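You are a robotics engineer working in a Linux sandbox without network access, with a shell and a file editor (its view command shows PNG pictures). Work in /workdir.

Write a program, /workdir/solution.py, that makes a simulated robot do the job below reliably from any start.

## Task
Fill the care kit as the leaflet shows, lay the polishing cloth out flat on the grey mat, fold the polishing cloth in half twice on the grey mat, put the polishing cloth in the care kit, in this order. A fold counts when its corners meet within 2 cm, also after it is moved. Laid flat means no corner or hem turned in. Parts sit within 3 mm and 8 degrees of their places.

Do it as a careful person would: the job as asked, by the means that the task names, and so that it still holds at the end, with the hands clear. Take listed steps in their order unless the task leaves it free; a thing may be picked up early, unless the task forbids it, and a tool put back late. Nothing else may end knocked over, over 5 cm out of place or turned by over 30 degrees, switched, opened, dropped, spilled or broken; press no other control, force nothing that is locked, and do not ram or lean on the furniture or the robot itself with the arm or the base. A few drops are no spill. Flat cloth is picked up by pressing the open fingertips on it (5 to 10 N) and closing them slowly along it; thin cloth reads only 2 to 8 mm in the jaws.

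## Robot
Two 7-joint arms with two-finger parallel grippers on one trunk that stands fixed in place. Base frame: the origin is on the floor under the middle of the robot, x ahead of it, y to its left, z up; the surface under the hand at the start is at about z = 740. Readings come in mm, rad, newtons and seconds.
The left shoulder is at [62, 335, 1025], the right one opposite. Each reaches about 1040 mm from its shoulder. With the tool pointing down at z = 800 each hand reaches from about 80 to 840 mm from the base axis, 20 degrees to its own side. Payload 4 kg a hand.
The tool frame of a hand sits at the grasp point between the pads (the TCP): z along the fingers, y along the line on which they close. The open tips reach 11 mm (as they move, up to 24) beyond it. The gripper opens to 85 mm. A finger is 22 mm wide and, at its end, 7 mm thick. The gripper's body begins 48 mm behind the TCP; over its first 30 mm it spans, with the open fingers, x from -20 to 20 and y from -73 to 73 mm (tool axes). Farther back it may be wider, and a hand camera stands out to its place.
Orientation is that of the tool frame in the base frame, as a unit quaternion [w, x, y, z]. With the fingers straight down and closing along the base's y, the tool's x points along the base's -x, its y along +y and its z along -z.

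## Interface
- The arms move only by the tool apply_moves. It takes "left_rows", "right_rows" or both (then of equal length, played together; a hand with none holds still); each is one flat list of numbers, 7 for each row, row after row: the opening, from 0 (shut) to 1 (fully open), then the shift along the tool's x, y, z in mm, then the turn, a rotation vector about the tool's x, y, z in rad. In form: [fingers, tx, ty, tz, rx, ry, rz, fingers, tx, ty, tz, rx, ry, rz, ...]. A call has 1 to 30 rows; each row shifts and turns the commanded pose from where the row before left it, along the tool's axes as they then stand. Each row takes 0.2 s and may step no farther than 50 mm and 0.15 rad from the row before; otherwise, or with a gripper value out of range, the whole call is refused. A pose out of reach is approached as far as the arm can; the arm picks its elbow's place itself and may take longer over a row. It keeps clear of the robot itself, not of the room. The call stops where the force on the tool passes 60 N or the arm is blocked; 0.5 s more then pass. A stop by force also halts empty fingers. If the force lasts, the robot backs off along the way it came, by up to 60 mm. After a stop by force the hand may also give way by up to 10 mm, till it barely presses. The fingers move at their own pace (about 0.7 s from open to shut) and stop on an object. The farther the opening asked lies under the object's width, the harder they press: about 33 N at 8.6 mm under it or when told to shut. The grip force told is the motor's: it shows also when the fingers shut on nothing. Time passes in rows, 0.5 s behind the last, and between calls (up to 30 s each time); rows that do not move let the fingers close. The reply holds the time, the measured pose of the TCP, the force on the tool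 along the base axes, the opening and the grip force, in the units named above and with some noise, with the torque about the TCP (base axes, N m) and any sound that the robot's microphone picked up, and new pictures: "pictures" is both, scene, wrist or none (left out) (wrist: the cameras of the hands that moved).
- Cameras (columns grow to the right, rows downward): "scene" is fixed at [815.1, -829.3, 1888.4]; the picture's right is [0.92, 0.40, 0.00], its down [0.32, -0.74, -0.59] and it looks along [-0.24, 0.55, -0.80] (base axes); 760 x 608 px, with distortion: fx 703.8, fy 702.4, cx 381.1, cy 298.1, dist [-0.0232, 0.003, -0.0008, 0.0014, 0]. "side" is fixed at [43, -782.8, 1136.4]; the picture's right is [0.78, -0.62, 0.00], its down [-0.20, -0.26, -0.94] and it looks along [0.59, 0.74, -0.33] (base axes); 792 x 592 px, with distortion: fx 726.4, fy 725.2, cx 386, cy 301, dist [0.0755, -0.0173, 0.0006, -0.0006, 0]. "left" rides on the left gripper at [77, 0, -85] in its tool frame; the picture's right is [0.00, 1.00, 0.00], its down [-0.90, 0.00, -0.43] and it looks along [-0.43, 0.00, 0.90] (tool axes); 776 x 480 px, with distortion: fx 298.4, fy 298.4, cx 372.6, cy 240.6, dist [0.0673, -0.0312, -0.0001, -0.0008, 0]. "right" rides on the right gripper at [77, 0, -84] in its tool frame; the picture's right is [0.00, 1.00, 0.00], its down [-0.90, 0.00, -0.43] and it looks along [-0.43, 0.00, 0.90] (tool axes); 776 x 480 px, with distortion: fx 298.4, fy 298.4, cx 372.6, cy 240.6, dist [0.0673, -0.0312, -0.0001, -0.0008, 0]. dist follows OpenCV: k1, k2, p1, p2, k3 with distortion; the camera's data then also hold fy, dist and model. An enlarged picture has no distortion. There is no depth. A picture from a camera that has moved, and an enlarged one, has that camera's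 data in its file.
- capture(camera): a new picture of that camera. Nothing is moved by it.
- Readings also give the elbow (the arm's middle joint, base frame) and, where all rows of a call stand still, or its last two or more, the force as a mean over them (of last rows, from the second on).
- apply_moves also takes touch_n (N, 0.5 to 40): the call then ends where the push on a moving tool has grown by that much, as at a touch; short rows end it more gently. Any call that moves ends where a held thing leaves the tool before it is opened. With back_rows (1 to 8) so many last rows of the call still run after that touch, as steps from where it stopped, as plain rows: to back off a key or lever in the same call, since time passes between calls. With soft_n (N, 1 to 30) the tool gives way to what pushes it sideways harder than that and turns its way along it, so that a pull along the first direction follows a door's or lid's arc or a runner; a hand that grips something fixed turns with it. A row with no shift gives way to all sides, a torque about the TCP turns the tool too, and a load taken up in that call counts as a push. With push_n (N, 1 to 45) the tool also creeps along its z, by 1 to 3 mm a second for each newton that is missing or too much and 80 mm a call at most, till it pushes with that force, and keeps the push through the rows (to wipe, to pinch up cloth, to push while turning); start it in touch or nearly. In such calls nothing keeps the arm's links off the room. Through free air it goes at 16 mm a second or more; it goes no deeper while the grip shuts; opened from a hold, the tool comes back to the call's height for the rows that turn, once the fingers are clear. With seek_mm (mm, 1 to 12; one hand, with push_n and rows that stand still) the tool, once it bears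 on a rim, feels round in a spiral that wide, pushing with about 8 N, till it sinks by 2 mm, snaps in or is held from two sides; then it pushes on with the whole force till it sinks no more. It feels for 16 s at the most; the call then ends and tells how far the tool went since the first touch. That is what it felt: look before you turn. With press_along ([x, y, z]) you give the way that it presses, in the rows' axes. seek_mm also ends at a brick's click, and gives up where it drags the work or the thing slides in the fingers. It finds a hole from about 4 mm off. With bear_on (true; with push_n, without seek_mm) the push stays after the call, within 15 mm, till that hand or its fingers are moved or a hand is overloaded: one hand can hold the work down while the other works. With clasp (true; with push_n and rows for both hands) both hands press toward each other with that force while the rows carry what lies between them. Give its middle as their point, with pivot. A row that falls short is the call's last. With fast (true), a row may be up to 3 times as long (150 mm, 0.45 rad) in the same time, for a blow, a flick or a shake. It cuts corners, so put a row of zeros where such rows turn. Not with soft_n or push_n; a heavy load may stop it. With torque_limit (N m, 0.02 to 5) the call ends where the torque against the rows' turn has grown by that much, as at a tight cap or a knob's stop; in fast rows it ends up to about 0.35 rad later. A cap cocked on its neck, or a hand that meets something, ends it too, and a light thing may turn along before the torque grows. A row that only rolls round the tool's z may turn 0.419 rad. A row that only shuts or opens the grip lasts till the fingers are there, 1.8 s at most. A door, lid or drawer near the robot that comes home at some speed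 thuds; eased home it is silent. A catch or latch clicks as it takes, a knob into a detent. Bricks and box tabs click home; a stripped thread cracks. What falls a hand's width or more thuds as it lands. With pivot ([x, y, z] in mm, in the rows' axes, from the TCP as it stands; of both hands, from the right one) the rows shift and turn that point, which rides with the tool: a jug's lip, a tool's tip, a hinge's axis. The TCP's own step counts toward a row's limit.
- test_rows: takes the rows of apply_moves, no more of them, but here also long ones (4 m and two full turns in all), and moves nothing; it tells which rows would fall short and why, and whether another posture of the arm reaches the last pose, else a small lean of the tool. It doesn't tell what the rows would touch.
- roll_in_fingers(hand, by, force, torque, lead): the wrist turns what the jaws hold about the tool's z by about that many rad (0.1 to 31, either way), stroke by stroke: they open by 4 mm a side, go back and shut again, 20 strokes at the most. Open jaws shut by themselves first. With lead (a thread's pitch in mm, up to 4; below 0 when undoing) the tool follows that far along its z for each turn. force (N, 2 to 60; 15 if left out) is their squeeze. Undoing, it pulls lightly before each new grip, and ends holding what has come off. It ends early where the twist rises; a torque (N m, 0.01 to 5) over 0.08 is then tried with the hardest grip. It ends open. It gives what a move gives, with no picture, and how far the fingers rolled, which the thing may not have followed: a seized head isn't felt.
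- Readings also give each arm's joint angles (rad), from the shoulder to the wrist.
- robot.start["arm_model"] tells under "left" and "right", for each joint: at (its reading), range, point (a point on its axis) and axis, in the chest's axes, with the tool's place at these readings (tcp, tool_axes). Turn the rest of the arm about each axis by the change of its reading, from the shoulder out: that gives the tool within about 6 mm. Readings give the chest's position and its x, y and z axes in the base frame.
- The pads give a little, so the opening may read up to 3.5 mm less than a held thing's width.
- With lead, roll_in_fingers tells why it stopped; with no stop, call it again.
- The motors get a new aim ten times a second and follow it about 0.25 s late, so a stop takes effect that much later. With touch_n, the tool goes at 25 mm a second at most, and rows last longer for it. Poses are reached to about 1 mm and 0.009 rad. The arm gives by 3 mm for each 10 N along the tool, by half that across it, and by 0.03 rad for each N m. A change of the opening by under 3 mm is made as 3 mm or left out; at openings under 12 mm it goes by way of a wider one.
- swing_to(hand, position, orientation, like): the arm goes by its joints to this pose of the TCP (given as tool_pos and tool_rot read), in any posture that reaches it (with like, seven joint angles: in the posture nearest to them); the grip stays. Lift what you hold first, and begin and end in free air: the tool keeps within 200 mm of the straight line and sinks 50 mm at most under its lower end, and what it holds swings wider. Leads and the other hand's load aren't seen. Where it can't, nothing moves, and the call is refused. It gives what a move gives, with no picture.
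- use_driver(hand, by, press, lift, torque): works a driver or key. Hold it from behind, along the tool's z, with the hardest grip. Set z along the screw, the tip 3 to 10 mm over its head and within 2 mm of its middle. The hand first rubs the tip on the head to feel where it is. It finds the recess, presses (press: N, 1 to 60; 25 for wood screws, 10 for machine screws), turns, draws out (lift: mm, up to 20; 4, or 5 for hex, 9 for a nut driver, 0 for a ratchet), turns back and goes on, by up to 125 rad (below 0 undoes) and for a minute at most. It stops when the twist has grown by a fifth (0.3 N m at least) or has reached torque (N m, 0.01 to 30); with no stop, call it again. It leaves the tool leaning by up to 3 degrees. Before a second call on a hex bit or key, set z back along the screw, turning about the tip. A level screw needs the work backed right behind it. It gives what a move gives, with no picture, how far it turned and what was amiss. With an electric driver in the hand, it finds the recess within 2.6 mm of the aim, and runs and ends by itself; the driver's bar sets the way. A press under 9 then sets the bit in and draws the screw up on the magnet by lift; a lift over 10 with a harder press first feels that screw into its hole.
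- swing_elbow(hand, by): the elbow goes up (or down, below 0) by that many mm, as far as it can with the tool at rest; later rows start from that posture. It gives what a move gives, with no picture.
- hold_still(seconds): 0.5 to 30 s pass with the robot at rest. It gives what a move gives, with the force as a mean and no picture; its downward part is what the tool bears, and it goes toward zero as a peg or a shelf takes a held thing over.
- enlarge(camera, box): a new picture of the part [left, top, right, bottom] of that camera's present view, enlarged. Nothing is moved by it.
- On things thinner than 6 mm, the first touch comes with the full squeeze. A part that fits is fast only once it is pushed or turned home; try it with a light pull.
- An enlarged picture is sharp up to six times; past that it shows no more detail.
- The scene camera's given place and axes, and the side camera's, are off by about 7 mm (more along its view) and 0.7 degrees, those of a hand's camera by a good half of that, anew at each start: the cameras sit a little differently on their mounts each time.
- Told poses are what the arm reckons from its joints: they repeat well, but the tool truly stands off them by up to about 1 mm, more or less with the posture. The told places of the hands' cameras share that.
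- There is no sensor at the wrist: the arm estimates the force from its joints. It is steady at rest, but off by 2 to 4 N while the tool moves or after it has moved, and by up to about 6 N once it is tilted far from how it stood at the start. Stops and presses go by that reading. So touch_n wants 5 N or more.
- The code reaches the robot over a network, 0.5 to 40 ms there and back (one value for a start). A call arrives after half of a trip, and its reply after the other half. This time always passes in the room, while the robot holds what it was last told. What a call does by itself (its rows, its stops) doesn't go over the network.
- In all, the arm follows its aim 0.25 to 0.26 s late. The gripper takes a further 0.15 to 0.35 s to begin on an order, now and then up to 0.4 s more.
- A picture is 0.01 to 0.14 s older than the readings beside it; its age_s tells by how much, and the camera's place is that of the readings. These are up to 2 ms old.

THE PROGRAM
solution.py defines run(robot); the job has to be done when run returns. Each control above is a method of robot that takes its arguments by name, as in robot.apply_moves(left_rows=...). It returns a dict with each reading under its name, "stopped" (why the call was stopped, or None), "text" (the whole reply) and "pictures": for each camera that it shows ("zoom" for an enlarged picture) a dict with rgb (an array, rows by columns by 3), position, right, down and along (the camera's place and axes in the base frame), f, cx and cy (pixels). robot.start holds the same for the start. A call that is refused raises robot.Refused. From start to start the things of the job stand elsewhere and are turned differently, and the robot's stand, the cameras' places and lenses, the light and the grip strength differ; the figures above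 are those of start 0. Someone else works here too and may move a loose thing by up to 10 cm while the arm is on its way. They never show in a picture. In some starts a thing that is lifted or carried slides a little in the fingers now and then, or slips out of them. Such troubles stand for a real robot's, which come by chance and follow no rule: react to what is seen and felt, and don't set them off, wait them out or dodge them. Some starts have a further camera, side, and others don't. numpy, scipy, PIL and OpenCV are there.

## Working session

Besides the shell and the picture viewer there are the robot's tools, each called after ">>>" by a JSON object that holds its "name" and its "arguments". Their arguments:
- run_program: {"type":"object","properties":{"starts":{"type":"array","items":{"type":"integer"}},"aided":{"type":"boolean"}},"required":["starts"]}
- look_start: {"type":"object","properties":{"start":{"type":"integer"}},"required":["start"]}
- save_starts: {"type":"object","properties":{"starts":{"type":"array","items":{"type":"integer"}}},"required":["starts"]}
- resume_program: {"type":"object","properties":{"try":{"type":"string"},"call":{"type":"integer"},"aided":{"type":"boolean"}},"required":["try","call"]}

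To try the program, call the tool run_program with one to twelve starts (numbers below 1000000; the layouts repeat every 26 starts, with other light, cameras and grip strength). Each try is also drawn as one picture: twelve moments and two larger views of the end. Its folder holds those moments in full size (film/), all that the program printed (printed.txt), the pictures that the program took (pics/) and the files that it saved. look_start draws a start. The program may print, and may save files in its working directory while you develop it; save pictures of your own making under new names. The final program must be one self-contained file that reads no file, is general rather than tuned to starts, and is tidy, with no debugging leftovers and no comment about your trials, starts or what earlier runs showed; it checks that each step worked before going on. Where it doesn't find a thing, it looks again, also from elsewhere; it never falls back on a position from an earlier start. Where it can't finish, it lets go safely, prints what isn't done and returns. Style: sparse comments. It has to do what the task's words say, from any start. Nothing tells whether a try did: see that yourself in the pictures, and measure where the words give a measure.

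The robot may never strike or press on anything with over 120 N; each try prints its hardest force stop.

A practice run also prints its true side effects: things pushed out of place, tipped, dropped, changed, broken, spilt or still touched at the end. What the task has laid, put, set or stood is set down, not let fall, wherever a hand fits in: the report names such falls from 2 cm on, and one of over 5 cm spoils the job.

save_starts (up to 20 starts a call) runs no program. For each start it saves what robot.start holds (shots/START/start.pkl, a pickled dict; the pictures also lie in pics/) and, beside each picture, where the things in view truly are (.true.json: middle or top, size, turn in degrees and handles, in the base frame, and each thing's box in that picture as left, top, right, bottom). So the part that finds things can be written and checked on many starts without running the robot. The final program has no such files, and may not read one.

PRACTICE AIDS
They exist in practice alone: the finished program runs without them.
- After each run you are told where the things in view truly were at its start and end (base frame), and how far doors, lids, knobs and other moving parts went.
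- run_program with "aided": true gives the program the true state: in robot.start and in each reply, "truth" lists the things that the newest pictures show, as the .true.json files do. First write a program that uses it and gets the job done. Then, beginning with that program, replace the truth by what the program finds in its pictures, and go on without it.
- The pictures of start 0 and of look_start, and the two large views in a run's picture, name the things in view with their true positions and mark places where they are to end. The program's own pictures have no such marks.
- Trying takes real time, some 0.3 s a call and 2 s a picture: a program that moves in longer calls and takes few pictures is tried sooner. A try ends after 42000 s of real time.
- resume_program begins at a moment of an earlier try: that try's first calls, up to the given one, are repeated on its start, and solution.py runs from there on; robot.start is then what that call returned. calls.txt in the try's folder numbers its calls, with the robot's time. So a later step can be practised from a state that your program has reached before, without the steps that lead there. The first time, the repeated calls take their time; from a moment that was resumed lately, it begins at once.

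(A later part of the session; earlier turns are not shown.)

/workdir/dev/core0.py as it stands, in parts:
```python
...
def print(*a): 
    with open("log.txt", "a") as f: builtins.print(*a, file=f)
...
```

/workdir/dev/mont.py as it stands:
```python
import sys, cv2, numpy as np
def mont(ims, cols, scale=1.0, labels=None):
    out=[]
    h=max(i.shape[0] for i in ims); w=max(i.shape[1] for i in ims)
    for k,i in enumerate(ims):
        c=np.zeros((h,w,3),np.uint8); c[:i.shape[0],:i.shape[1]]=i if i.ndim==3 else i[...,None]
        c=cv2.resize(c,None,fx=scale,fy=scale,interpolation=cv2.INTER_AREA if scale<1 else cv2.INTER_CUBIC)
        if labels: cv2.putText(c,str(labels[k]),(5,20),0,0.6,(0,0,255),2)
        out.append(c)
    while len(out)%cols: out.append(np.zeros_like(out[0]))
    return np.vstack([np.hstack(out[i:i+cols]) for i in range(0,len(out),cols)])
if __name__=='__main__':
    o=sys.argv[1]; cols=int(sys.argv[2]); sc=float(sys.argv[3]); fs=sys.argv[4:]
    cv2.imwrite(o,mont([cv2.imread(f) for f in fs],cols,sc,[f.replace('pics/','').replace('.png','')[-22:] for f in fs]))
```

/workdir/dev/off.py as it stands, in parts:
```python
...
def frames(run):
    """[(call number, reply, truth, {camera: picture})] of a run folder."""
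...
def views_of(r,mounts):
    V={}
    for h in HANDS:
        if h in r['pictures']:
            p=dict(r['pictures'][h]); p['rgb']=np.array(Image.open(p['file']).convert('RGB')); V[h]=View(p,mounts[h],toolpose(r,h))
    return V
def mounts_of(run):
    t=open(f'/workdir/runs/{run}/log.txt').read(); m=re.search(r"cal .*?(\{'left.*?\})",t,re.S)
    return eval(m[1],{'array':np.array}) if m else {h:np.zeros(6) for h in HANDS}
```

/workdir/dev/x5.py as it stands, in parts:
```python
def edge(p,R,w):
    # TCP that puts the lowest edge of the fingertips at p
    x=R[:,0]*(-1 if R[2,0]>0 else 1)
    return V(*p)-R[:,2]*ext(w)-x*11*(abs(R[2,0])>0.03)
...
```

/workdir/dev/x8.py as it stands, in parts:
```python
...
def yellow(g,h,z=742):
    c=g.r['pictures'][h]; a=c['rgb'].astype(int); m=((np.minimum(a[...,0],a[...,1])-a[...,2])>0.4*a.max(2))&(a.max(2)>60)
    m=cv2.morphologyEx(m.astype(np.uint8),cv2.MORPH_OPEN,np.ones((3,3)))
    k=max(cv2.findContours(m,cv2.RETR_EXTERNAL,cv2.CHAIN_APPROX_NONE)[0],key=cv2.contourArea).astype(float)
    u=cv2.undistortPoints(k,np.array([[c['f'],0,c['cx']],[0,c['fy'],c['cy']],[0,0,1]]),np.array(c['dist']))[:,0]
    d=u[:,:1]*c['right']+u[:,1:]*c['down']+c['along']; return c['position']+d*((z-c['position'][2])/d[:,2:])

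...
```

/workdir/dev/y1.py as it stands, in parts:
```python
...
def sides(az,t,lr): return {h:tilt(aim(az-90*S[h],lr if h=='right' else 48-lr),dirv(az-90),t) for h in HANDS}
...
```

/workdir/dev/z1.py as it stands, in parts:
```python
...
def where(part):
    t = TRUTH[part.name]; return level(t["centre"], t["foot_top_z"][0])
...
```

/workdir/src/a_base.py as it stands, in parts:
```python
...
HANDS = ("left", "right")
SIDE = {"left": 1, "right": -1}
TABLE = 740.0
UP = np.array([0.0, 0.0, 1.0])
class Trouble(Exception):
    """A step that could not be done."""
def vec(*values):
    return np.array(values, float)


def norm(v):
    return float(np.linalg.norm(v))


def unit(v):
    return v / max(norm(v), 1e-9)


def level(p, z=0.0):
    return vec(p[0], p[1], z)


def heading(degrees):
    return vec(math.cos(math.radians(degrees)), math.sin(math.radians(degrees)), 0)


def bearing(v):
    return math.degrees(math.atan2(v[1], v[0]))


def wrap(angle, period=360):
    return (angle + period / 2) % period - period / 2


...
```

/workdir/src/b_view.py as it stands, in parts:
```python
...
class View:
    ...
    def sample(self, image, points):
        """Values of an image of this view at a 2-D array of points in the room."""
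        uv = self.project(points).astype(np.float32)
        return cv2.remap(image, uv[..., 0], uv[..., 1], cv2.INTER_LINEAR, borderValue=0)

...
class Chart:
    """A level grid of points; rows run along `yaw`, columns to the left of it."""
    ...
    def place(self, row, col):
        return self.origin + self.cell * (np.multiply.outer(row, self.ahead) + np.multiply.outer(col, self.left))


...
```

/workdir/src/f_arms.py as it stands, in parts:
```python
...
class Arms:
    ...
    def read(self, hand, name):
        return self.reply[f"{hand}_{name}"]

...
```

View /workdir/view/a.png

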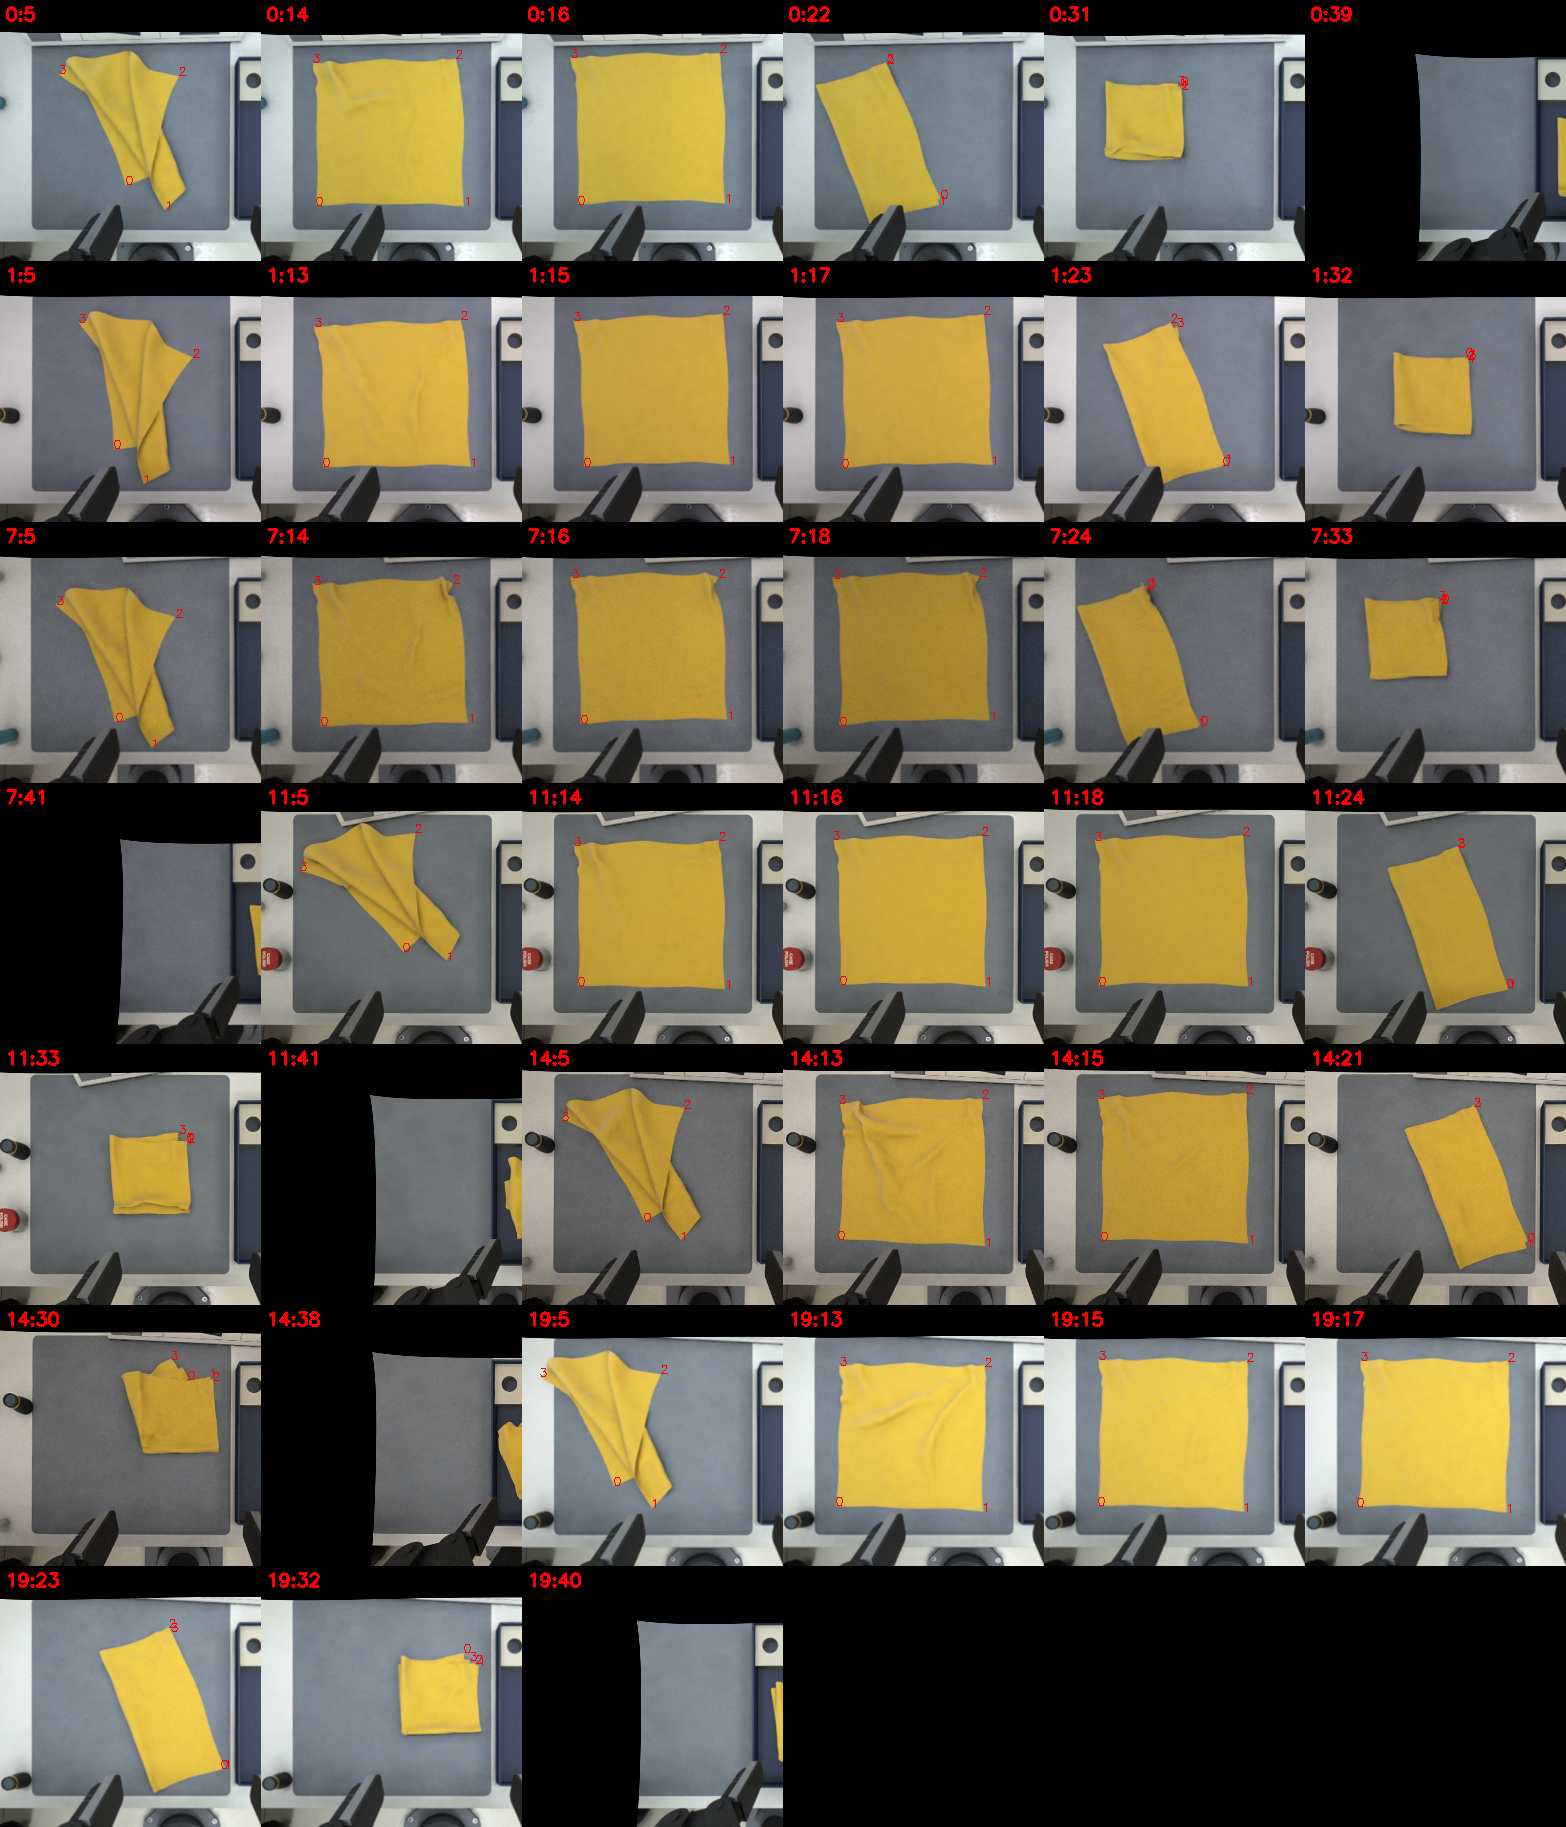

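```bash
cd /workdir && cat > src/e_cloth_sight.py <<'E'
# ---------------------------------------------------------------- seeing the cloth

CLOTH, CLOTH_SIZE = TABLE + 1, 300.0

Tip = namedtuple("Tip", "place index angle inward")


def yellowness(rgb):
    return (rgb[..., :2].min(2) - rgb[..., 2]) / (rgb.max(2) + 10)


def cloth_mask(views, chart):
    """Where every view that has a clear look shows yellow."""
    least = np.full(chart.points.shape[:2], 9.0)
    for view in views:
        tone = view.sample(yellowness(cv2.GaussianBlur(view.rgb, (0, 0), 0.7)), chart.points)
        least = np.minimum(least, np.where(view.sample(view.clear, chart.points) > 0.99, tone, 9))
    return (least > 0.33) & (least < 9)


class Outline:
    """The cloth's rim as seen from above: a point every millimetre, counter-clockwise."""

    def __init__(self, views, centre):
        chart = Chart(centre, (340, 440), 1.0)
        mask = cv2.morphologyEx(cloth_mask(views, chart).astype(np.uint8), cv2.MORPH_CLOSE, np.ones((3, 3)))
        rims = cv2.findContours(mask, cv2.RETR_EXTERNAL, cv2.CHAIN_APPROX_NONE)[0]
        rim = max(rims, key=cv2.contourArea, default=None)
        self.area = 0.0 if rim is None else cv2.contourArea(rim) / CLOTH_SIZE ** 2
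        if self.area < 0.04:
            raise Trouble("the cloth is not to be seen")
        rim = ndimage.gaussian_filter1d(rim[:, 0].astype(float), 1.2, axis=0, mode="wrap")
        points = chart.place(rim[:, 1], rim[:, 0])
        if np.cross(points, np.roll(points, -1, 0))[:, 2].sum() < 0:
            points = points[::-1]
        run = np.cumsum(np.linalg.norm(points - np.roll(points, 1, 0), axis=1))
        self.points = np.stack([np.interp(np.arange(int(run[-1])), run, p, period=run[-1]) for p in points.T], 1)
        self.centre = self.points.mean(0)

    def between(self, first, last):
        return np.roll(self.points, -first, 0)[:(last - first) % len(self.points) + 1]

    def tips(self, scale=18):
        ahead, behind = (np.roll(self.points, s, 0) - self.points for s in (-scale, scale))
        angle = np.degrees(np.arctan2(np.cross(ahead, behind)[:, 2], (ahead * behind).sum(1))) % 360
        sharpest = ndimage.minimum_filter1d(angle, 2 * scale, mode="wrap")
        return [Tip(self.points[i], i, angle[i], unit(unit(ahead[i]) + unit(behind[i])))
                for i in np.flatnonzero((angle == sharpest) & (angle < 128))]

    def corners(self, azimuth):
        """The outermost points along the four diagonals: far left, near left, near right, far right."""
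        return [int(np.argmax(self.points @ heading(azimuth + 45 + 90 * k))) for k in range(4)]

    def azimuth(self):
        """The turn of the smallest box round the cloth, within 45 degrees of straight ahead."""
        return wrap(cv2.minAreaRect(self.points[:, :2].astype(np.float32))[2], 90)


E
cat > dev/t3.py <<'E'
exec(open('/workdir/dev/off.py').read())
from mont import mont
ims=[];lab=[]
for s in (0,1,7,11,14,19):
    run=f'018_start{s}'; M=mounts_of(run); n=0
    for k,r,T in frames(run):
        if len(r['pictures'])!=2 or abs(r['left_tool_pos'][2]-1000)>3 or abs(r['right_tool_pos'][2]-1000)>3: continue
        V=views_of(r,M); m=T['grey mat_top']['top']; t0=time.time(); O=Outline(V.values(),vec(m[0],m[1],742)); dt=time.time()-t0
        C=np.array(T['polishing cloth']['own_corners'])
        tips=O.tips()
        print(s,k,'area %.3f'%O.area,T['polishing cloth']['lies_open'],'%.2fs'%dt,[(int(t.angle),t.index,np.argmin(np.linalg.norm((C-t.place)[:,:2],axis=1)).item(),int(np.linalg.norm((C-t.place)[:,:2],axis=1).min())) for t in tips],len(O.points))
        if n==0:
            ch=Chart(vec(m[0],m[1],742),(240,260),1.0)
            im=(V['left'].sample(V['left'].rgb,ch.points)).astype(np.uint8)[::-1,::-1,::-1].copy()
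            P=lambda c:(int(260-(c[1]-m[1])),int(240-(c[0]-m[0])))
            for p in O.points: im[P(p)[::-1]]=(255,0,0)
            for t in tips: cv2.line(im,P(t.place),P(t.place+t.inward*20),(0,0,255),1)
            a=bearing(C[2]-C[3]); edge={"left":a+30,"right":bearing(C[0]-C[2])-64}; tp={"left":C[3],"right":C[2]}
            for h in HANDS:
                p=tp[h]+heading(edge[h])*31.5+heading(edge[h]-SIDE[h]*90)*12
                cv2.line(im,P(p-heading(edge[h])*22),P(p+heading(edge[h])*22),(0,128,0),1)
                t=min(tips,key=lambda t:norm(t.place-tp[h])); print('    ',h,'tuned',edge[h],'bisector',bearing(t.inward)+SIDE[h]*45)
            ims.append(im); lab.append(f'{s}:{k}')
        n+=1
cv2.imwrite('/workdir/view/a.png',mont(ims,3,1.0,lab))
E
cd dev && python3 t3.py | sed 's/np.int64//g'
```

```text
0 5 area 0.405 0.44 0.32s [(121, (55), 1, 55), (82, (294), 2, 4), (88, (569), 3, 4), (97, (835), 0, 2), (32, (972), 1, 23)] 993
     left tuned -60.950879985936496 bisector -41.39314308414289
     right tuned 89.85700954601913 bisector 69.35354808672137
0 14 area 0.906 0.97 0.26s [(88, (1), 1, 5), (105, (294), 2, 4), (87, (581), 3, 4), (95, (863), 0, 4)] 1153
0 16 area 0.936 0.99 0.27s [(87, (275), 1, 4), (99, (572), 2, 4), (88, (867), 3, 4), (96, (1160), 0, 3)] 1176
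0 22 area 0.473 0.51 0.26s [(110, (135), 1, 3), (102, (437), 2, 0), (88, (581), 2, 143), (98, (879), 1, 139)] 881
0 31 area 0.241 0.26 0.26s [(102, (59), 2, 135), (86, (344), 3, 136)] 575
1 5 area 0.394 0.44 0.26s [(82, (0), 1, 1), (118, (56), 1, 56), (82, (298), 2, 3), (76, (358), 2, 62), (104, (594), 3, 36), (80, (639), 3, 6), (96, (909), 0, 4)] 1034
     left tuned -77.0674048184644 bisector -67.05290341789325
     right tuned 75.19306862641699 bisector 60.524373584427835
1 13 area 0.898 0.95 0.25s [(83, (268), 1, 3), (102, (557), 2, 3), (86, (849), 3, 4), (96, (1128), 0, 4)] 1150
1 15 area 0.923 0.99 0.26s [(85, (265), 1, 3), (91, (563), 2, 2), (85, (857), 3, 5), (93, (1145), 0, 5)] 1169
1 17 area 0.926 0.98 0.25s [(88, (284), 1, 3), (93, (583), 2, 2), (82, (876), 3, 3), (85, (1167), 0, 5)] 1178
1 23 area 0.466 0.51 0.25s [(90, (0), 0, 135), (99, (144), 1, 2), (113, (444), 2, 3), (83, (580), 2, 134)] 880
1 32 area 0.241 0.27 0.25s [(104, (4), 1, 141), (110, (153), 2, 1), (89, (293), 0, 133)] 580
7 5 area 0.409 0.44 0.25s [(88, (0), 1, 4), (115, (56), 1, 57), (82, (294), 2, 5), (123, (523), 3, 38), (86, (571), 3, 2), (96, (839), 0, 2)] 965
     left tuned -65.97156589779644 bisector -46.89967261088681
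     right tuned 85.93141717813756 bisector 65.6293701963966
7 14 area 0.891 0.94 0.26s [(86, (274), 1, 5), (98, (560), 2, 3), (80, (844), 3, 0), (96, (1130), 0, 3)] 1146
7 16 area 0.917 0.96 0.24s [(88, (273), 1, 5), (79, (569), 2, 4), (83, (865), 3, 0), (94, (1159), 0, 3)] 1174
7 18 area 0.923 0.97 0.24s [(87, (286), 1, 5), (75, (576), 2, 3), (85, (872), 3, 0), (87, (1166), 0, 4)] 1178
7 24 area 0.473 0.51 0.28s [(93, (145), 1, 3), (95, (445), 2, 4), (81, (587), 2, 141), (102, (884), 1, 145)] 885
7 33 area 0.251 0.28 0.25s [(103, (112), 1, 142), (117, (266), 3, 2), (78, (407), 3, 140), (104, (567), 1, 201)] 603
11 5 area 0.411 0.44 0.26s [(71, (0), 1, 5), (120, (56), 1, 57), (81, (293), 2, 4), (76, (357), 2, 67), (91, (619), 3, 5), (93, (885), 0, 2)] 1000
     left tuned -41.78857063943856 bisector -19.87628553764054
     right tuned 110.21760767763595 bisector 90.17052467237735
11 14 area 0.904 0.96 0.25s [(89, (3), 1, 5), (98, (299), 2, 2), (85, (589), 3, 1), (95, (870), 0, 3)] 1158
11 16 area 0.925 0.98 0.25s [(88, (1), 1, 4), (92, (301), 2, 1), (84, (599), 3, 3), (92, (888), 0, 4)] 1173
11 18 area 0.929 0.99 0.25s [(88, (8), 1, 4), (94, (308), 2, 1), (85, (605), 3, 1), (86, (897), 0, 3)] 1183
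11 24 area 0.477 0.51 0.26s [(89, (139), 0, 2), (98, (439), 2, 1), (94, (584), 2, 143), (97, (881), 0, 144)] 886
11 33 area 0.251 0.27 0.25s [(106, (41), 1, 137), (108, (181), 1, 1), (104, (215), 3, 4), (81, (340), 3, 127), (109, (495), 1, 195)] 596
14 5 area 0.393 0.44 0.25s [(75, (1), 1, 6), (115, (57), 1, 61), (80, (293), 2, 0), (59, (366), 2, 72), (123, (468), 2, 97), (126, (606), 3, 49), (87, (649), 3, 7), (95, (919), 0, 5)] 1029
     left tuned -54.40520254056172 bisector -27.675489462407654
     right tuned 96.50693808884901 bisector 74.23084910242684
14 13 area 0.873 0.93 0.25s [(85, (1), 1, 5), (95, (293), 2, 1), (104, (545), 3, 39), (98, (577), 3, 29), (87, (603), 3, 4), (93, (873), 0, 7)] 1163
14 15 area 0.921 0.98 0.25s [(85, (1), 1, 5), (95, (299), 2, 0), (88, (595), 3, 4), (95, (876), 0, 6)] 1166
14 21 area 0.468 0.51 0.25s [(88, (0), 1, 138), (116, (137), 1, 4), (99, (441), 2, 0), (88, (586), 2, 143)] 887
14 30 area 0.275 0.31 0.24s [(91, (127), 2, 138), (104, (275), 1, 0), (108, (376), 3, 1), (96, (485), 3, 90), (123, (641), 0, 166)] 661
19 5 area 0.403 0.44 0.25s [(117, (53), 1, 56), (81, (292), 2, 3), (118, (525), 3, 39), (90, (570), 3, 6), (96, (838), 0, 3), (74, (954), 1, 4)] 955
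     left tuned -58.57384366440553 bisector -35.71680276507763
     right tuned 93.14337698005247 bisector 74.81749968588663
19 13 area 0.900 0.95 0.25s [(86, (1), 1, 3), (93, (290), 2, 1), (91, (581), 3, 3), (97, (861), 0, 4)] 1151
19 15 area 0.934 0.98 0.29s [(86, (2), 1, 3), (87, (301), 2, 1), (89, (597), 3, 3), (96, (887), 0, 4)] 1173
19 17 area 0.934 0.99 0.25s [(88, (1), 1, 3), (91, (301), 2, 1), (88, (597), 3, 3), (88, (887), 0, 5)] 1180
19 23 area 0.478 0.52 0.25s [(92, (143), 1, 4), (90, (442), 2, 1), (88, (587), 2, 144), (97, (888), 0, 137)] 889
19 32 area 0.243 0.27 0.26s [(93, (129), 1, 128), (107, (258), 1, 2), (122, (304), 0, 7), (102, (400), 0, 102), (52, (487), 0, 110), (107, (651), 3, 192)] 669
```

View /workdir/view/a.png

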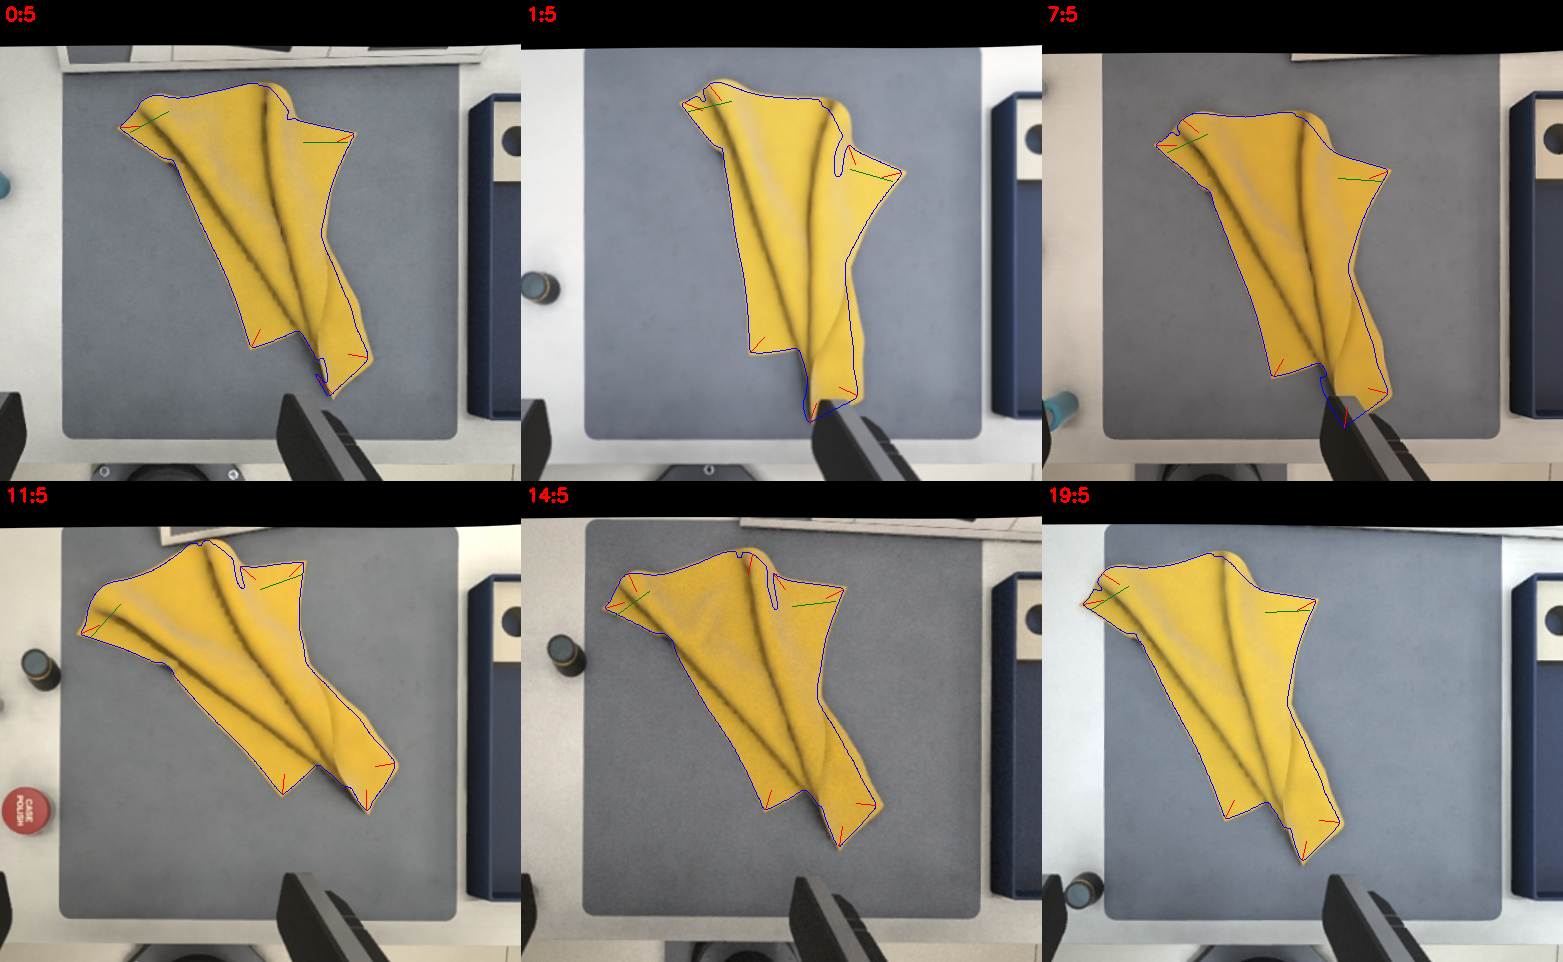

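```bash
cd /workdir && cat > dev/t4.py <<'E'
exec(open('/workdir/dev/off.py').read())
for s in (0,1,7,11,14,19):
    run=f'018_start{s}'; M=mounts_of(run); n=0
    for k,r,T in frames(run):
        if len(r['pictures'])!=2 or T['polishing cloth']['lies_open']<0.975: continue
        V=views_of(r,M); m=T['grey mat_top']['top']; C=np.array(T['polishing cloth']['own_corners'],float)
        for h,v in V.items():
            prof=[];lum=[]
            for i in range(4):
                for j in (1,-1):
                    a=unit(level(C[(i+j)%4]-C[i])); b=unit(level(C[(i-j)%4]-C[i]))
                    pts=level(C[i],741.5)+a*np.arange(6,12)[:,None,None]+b*np.arange(-6,7)[None,:,None]
                    if v.sample(v.clear,pts).min()<1: continue
                    prof.append(v.sample(yellowness(v.rgb),pts).mean(0)); lum.append(v.sample(v.rgb[...,0],pts).mean(0))
            print(s,k,h,np.mean(prof,0),np.mean(lum,0).astype(int)[::2])
        break
E
cd dev && python3 t4.py
```

```text
0 16 left [-0.08 -0.08 -0.08 -0.05 -0.    0.08  0.19  0.3   0.38  0.43  0.47  0.48  0.48] [116 115 121 149 201 219 220]
0 16 right [-0.17 -0.16 -0.15 -0.11 -0.03  0.1   0.23  0.34  0.41  0.46  0.49  0.5   0.5 ] [105 105 114 154 192 202 203]
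1 15 left [-0.11 -0.09 -0.06 -0.02  0.04  0.12  0.2   0.28  0.35  0.4   0.44  0.46  0.46] [133 138 152 181 210 230 234]
1 15 right [-0.11 -0.11 -0.1  -0.05  0.03  0.14  0.25  0.34  0.41  0.44  0.46  0.47  0.47] [102 102 112 154 187 193 194]
11 16 left [0.   0.02 0.04 0.08 0.13 0.2  0.27 0.35 0.41 0.45 0.47 0.48 0.49] [112 115 130 163 196 211 212]
11 16 right [-0.05 -0.05 -0.03  0.01  0.09  0.18  0.28  0.36  0.43  0.46  0.49  0.49  0.5 ] [105 104 113 152 187 198 199]
14 15 left [-0.01  0.03  0.07  0.11  0.14  0.18  0.23  0.27  0.32  0.37  0.42  0.45  0.47] [109 123 142 152 170 193 204]
14 15 right [-0.02 -0.    0.03  0.07  0.12  0.18  0.25  0.34  0.4   0.45  0.48  0.49  0.49] [ 97  99 119 137 173 186 187]
19 15 left [-0.14 -0.12 -0.1  -0.06  0.02  0.13  0.25  0.35  0.42  0.46  0.48  0.48  0.48] [106 108 120 152 191 199 201]
19 15 right [-0.13 -0.12 -0.1  -0.03  0.06  0.17  0.27  0.36  0.42  0.46  0.48  0.48  0.49] [120 121 138 182 216 225 226]
```

```bash
cd /workdir && grep -h "^edge" runs/018_start*/log.txt; cat > src/e_cloth_sight.py <<'E'
# ---------------------------------------------------------------- seeing the cloth

CLOTH, CLOTH_SIZE = TABLE + 1, 300.0

Tip = namedtuple("Tip", "place index angle inward")


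def yellowness(rgb):
    return (rgb[..., :2].min(2) - rgb[..., 2]) / (rgb.max(2) + 10)


def cloth_mask(views, chart):
    """Where every view that has a clear look shows yellow."""
    least = np.full(chart.points.shape[:2], np.inf)
    for view in views:
        tone = view.sample(yellowness(cv2.GaussianBlur(view.rgb, (0, 0), 0.7)), chart.points)
        least = np.minimum(least, np.where(view.sample(view.clear, chart.points) > 0.99, tone, np.inf))
    least[np.isinf(least)] = 0
    disc = cv2.getStructuringElement(cv2.MORPH_ELLIPSE, (11, 11))
    core = cv2.dilate(cv2.erode(np.uint8(least > 0.36), np.ones((3, 3))), disc, iterations=2)
    return cv2.morphologyEx(core & (least > 0.2), cv2.MORPH_CLOSE, disc)


class Outline:
    """The cloth's rim as seen from above: a point every millimetre, counter-clockwise."""

    def __init__(self, views, centre):
        chart = Chart(centre, (340, 460), 1.0)
        rims = cv2.findContours(cloth_mask(views, chart), cv2.RETR_EXTERNAL, cv2.CHAIN_APPROX_NONE)[0]
        rim = max(rims, key=cv2.contourArea, default=None)
        self.area = 0.0 if rim is None else cv2.contourArea(rim) / CLOTH_SIZE ** 2
        if self.area < 0.04:
            raise Trouble("the cloth is not to be seen")
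        rim = ndimage.gaussian_filter1d(rim[:, 0].astype(float), 1.2, axis=0, mode="wrap")
        points = chart.place(rim[:, 1], rim[:, 0]) - UP
        if np.cross(points, np.roll(points, -1, 0))[:, 2].sum() < 0:
            points = points[::-1]
        run = np.cumsum(np.linalg.norm(points - np.roll(points, 1, 0), axis=1))
        self.points = np.stack([np.interp(np.arange(int(run[-1])), run, p, period=run[-1]) for p in points.T], 1)
        self.centre = self.points.mean(0)

        # Sides and corners of the box-like shape, from the far left corner round by the left side.
        self.azimuth = wrap(cv2.minAreaRect(self.points[:, :2].astype(np.float32))[2], 90)
        ends = [int(np.argmax(self.points @ heading(self.azimuth + 45 + 90 * k))) for k in range(4)]
        self.corners = self.points[ends]
        self.sides = [self.between(a, b) for a, b in zip(ends, np.roll(ends, -1))]
        self.lengths = np.linalg.norm(self.corners - np.roll(self.corners, -1, 0), axis=1)

    def between(self, first, last):
        return np.roll(self.points, -first, 0)[:(last - first) % len(self.points) + 1]

    def middle(self, side):
        points = self.sides[side]
        return points[len(points) // 2]

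    def tips(self, scale=18):
        ahead, behind = (np.roll(self.points, s, 0) - self.points for s in (-scale, scale))
        angle = np.degrees(np.arctan2(np.cross(ahead, behind)[:, 2], (ahead * behind).sum(1))) % 360
        sharpest = ndimage.minimum_filter1d(angle, 2 * scale, mode="wrap")
        return [Tip(self.points[i], i, angle[i], unit(unit(ahead[i]) + unit(behind[i])))
                for i in np.flatnonzero((angle == sharpest) & (angle < 128))]

    def is_open(self):
        """All four corners are out; ripples may remain."""
        tips = [tip.place for tip in self.tips() if tip.angle < 112]
        return (self.area > 0.88 and self.lengths.min() > 255
                and all(any(norm(tip - corner) < 5 for tip in tips) for corner in self.corners))

    def is_flat(self):
        return self.is_open() and self.area > 0.95 and self.lengths.min() > 280


E
cat > dev/t3.py <<'E'
exec(open('/workdir/dev/off.py').read())
for s in (0,1,7,11,14,19):
    run=f'018_start{s}'; M=mounts_of(run); n=0
    for k,r,T in frames(run):
        if len(r['pictures'])!=2 or abs(r['left_tool_pos'][2]-1000)>3 or abs(r['right_tool_pos'][2]-1000)>3: continue
        V=views_of(r,M); m=T['grey mat_top']['top']; t0=time.time(); O=Outline(V.values(),vec(m[0],m[1],742)); dt=time.time()-t0
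        C=np.array(T['polishing cloth']['own_corners'])[[3,0,1,2]]
        tips=O.tips()
        print(s,k,'area %.3f'%O.area,T['polishing cloth']['lies_open'],O.lengths.round(),np.linalg.norm(C-np.roll(C,-1,0),axis=1).round(),O.is_open(),O.is_flat(),[int(t.angle) for t in tips])
        if n==0: print('      ',[(int(t.angle),int(t.index),np.argmin(np.linalg.norm((C-t.place)[:,:2],axis=1)).item(),int(np.linalg.norm((C-t.place)[:,:2],axis=1).min()),int(bearing(t.inward))) for t in tips],len(O.points))
        n+=1
E
cd dev && python3 t3.py
```

```text
edge -1.8196753982269342 half 61.40983769911348 az 21.1554462326046
edge -0.38925754064945295 half 60.694628770324734 az 19.900619133578605
edge -0.4710602911639512 half 58.23553014558197 az 19.589214500963283
edge -1.6392256599412462 half 58.81961282997063 az 21.1554462326046
edge -1.642167068035974 half 58.82108353401801 az 20.691442634768453
edge -2.4294935736466243 half 59.21474678682331 az 20.590224443713506
0 5 area 0.421 0.44 [343.  57. 294. 151.] [259.  94. 268. 241.] False False [82, 120, 82, 87, 98]
       [(82, 0, 2, 1, -6), (120, 58, 2, 56, 80), (82, 297, 3, 3, 114), (87, 569, 0, 2, -86), (98, 836, 1, 1, -26)] 963
0 14 area 0.922 0.97 [282. 292. 292. 282.] [285. 298. 295. 286.] True False [88, 109, 90, 98]
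0 16 area 0.952 0.99 [291. 290. 297. 294.] [293. 295. 301. 297.] True True [90, 103, 87, 98]
0 22 area 0.486 0.51 [298. 139. 300. 146.] [293.  12. 300.   7.] False False [109, 104, 89, 100]
0 31 area 0.249 0.26 [149. 142. 145. 138.] [ 7.  6.  3. 12.] False False [103, 127, 83]
1 5 area 0.413 0.44 [344.  57. 301. 140.] [263.  92. 270. 239.] False False [119, 83, 89, 98, 81]
       [(119, 56, 2, 57, 63), (83, 299, 3, 1, 103), (89, 565, 0, 4, -100), (98, 833, 1, 3, -42), (81, 957, 2, 0, -24)] 959
1 13 area 0.915 0.95 [278. 291. 290. 289.] [280. 295. 294. 292.] True False [88, 104, 87, 96]
1 15 area 0.940 0.99 [290. 288. 298. 293.] [292. 292. 300. 297.] True False [87, 95, 85, 92]
1 17 area 0.944 0.98 [290. 297. 299. 292.] [292. 300. 300. 294.] True False [88, 97, 86, 87]
1 23 area 0.479 0.51 [301. 144. 298. 137.] [293.   9. 301.  15.] False False [101, 115, 83, 93]
1 32 area 0.250 0.27 [141. 149. 149. 140.] [ 7. 14.  9.  6.] False False [105, 112, 88]
7 5 area 0.425 0.44 [341.  57. 299. 143.] [262.  90. 265. 240.] False False [118, 83, 85, 97, 91]
       [(118, 56, 2, 56, 73), (83, 296, 3, 3, 111), (85, 567, 0, 0, -92), (97, 836, 1, 1, -30), (91, 957, 2, 3, -11)] 958
7 14 area 0.910 0.94 [284. 293. 280. 275.] [283. 296. 280. 278.] True False [88, 102, 86, 98]
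7 16 area 0.936 0.96 [292. 290. 284. 291.] [292. 293. 286. 294.] True False [86, 85, 83, 98]
7 18 area 0.941 0.97 [293. 299. 288. 289.] [293. 302. 290. 291.] True False [91, 83, 85, 88]
7 24 area 0.487 0.51 [299. 147. 297. 143.] [294.   6. 296.  18.] False False [96, 96, 83, 103]
7 33 area 0.261 0.28 [160. 149. 153. 140.] [ 8.  3. 13. 14.] False False [104, 119, 80, 105]
11 5 area 0.428 0.44 [157. 339.  57. 296.] [262.  89. 263. 243.] False False [79, 120, 83, 90, 97]
       [(79, 0, 2, 3, 8), (120, 58, 2, 58, 96), (83, 296, 3, 2, 132), (90, 578, 0, 3, -62), (97, 844, 1, 1, -6)] 958
11 14 area 0.922 0.96 [280. 290. 296. 288.] [280. 296. 296. 289.] True False [87, 93, 88, 93]
11 16 area 0.941 0.98 [288. 287. 300. 296.] [289. 292. 300. 298.] True False [88, 92, 85, 93]
11 18 area 0.947 0.99 [291. 294. 301. 294.] [290. 299. 300. 296.] True False [89, 93, 87, 90]
11 24 area 0.490 0.51 [298. 146. 301. 146.] [296.   4. 301.   4.] False False [91, 98, 95, 98]
11 33 area 0.260 0.27 [155. 143. 160. 127.] [24.  3.  6. 27.] False False [107, 113, 112, 86, 112]
14 5 area 0.411 0.44 [337.  56. 290. 152.] [261.  83. 264. 246.] False False [80, 119, 83, 127, 86, 97]
       [(80, 0, 2, 4, -5), (119, 57, 2, 60, 82), (83, 295, 3, 0, 119), (127, 530, 0, 49, -155), (86, 574, 0, 6, -74), (97, 845, 1, 4, -18)] 956
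14 13 area 0.890 0.93 [268. 292. 292. 283.] [272. 295. 295. 285.] True False [85, 96, 90, 94]
14 15 area 0.938 0.98 [280. 291. 298. 295.] [283. 295. 300. 296.] True False [88, 93, 90, 95]
14 21 area 0.481 0.51 [300. 139. 301. 146.] [291.  13. 302.   4.] False False [116, 100, 89, 92]
14 30 area 0.286 0.31 [157. 147. 147. 165.] [53. 44.  8. 93.] False False [92, 106, 108, 102, 124]
19 5 area 0.418 0.44 [339.  55. 300. 141.] [262.  89. 268. 241.] False False [118, 83, 90, 97, 76]
       [(118, 56, 2, 58, 83), (83, 295, 3, 2, 118), (90, 569, 0, 4, -78), (97, 836, 1, 2, -23), (76, 949, 2, 2, -10)] 950
19 13 area 0.916 0.95 [279. 291. 289. 288.] [281. 294. 290. 290.] True False [85, 95, 92, 97]
19 15 area 0.951 0.98 [289. 289. 299. 294.] [291. 292. 300. 296.] True True [86, 94, 90, 99]
19 17 area 0.951 0.99 [290. 294. 301. 293.] [291. 299. 301. 295.] True True [88, 94, 89, 88]
19 23 area 0.491 0.52 [300. 147. 300. 145.] [292.   8. 302.   9.] False False [93, 93, 90, 96]
19 32 area 0.254 0.27 [154. 149. 131. 145.] [20. 39.  7. 13.] False False [91, 113, 120, 104, 107]
```

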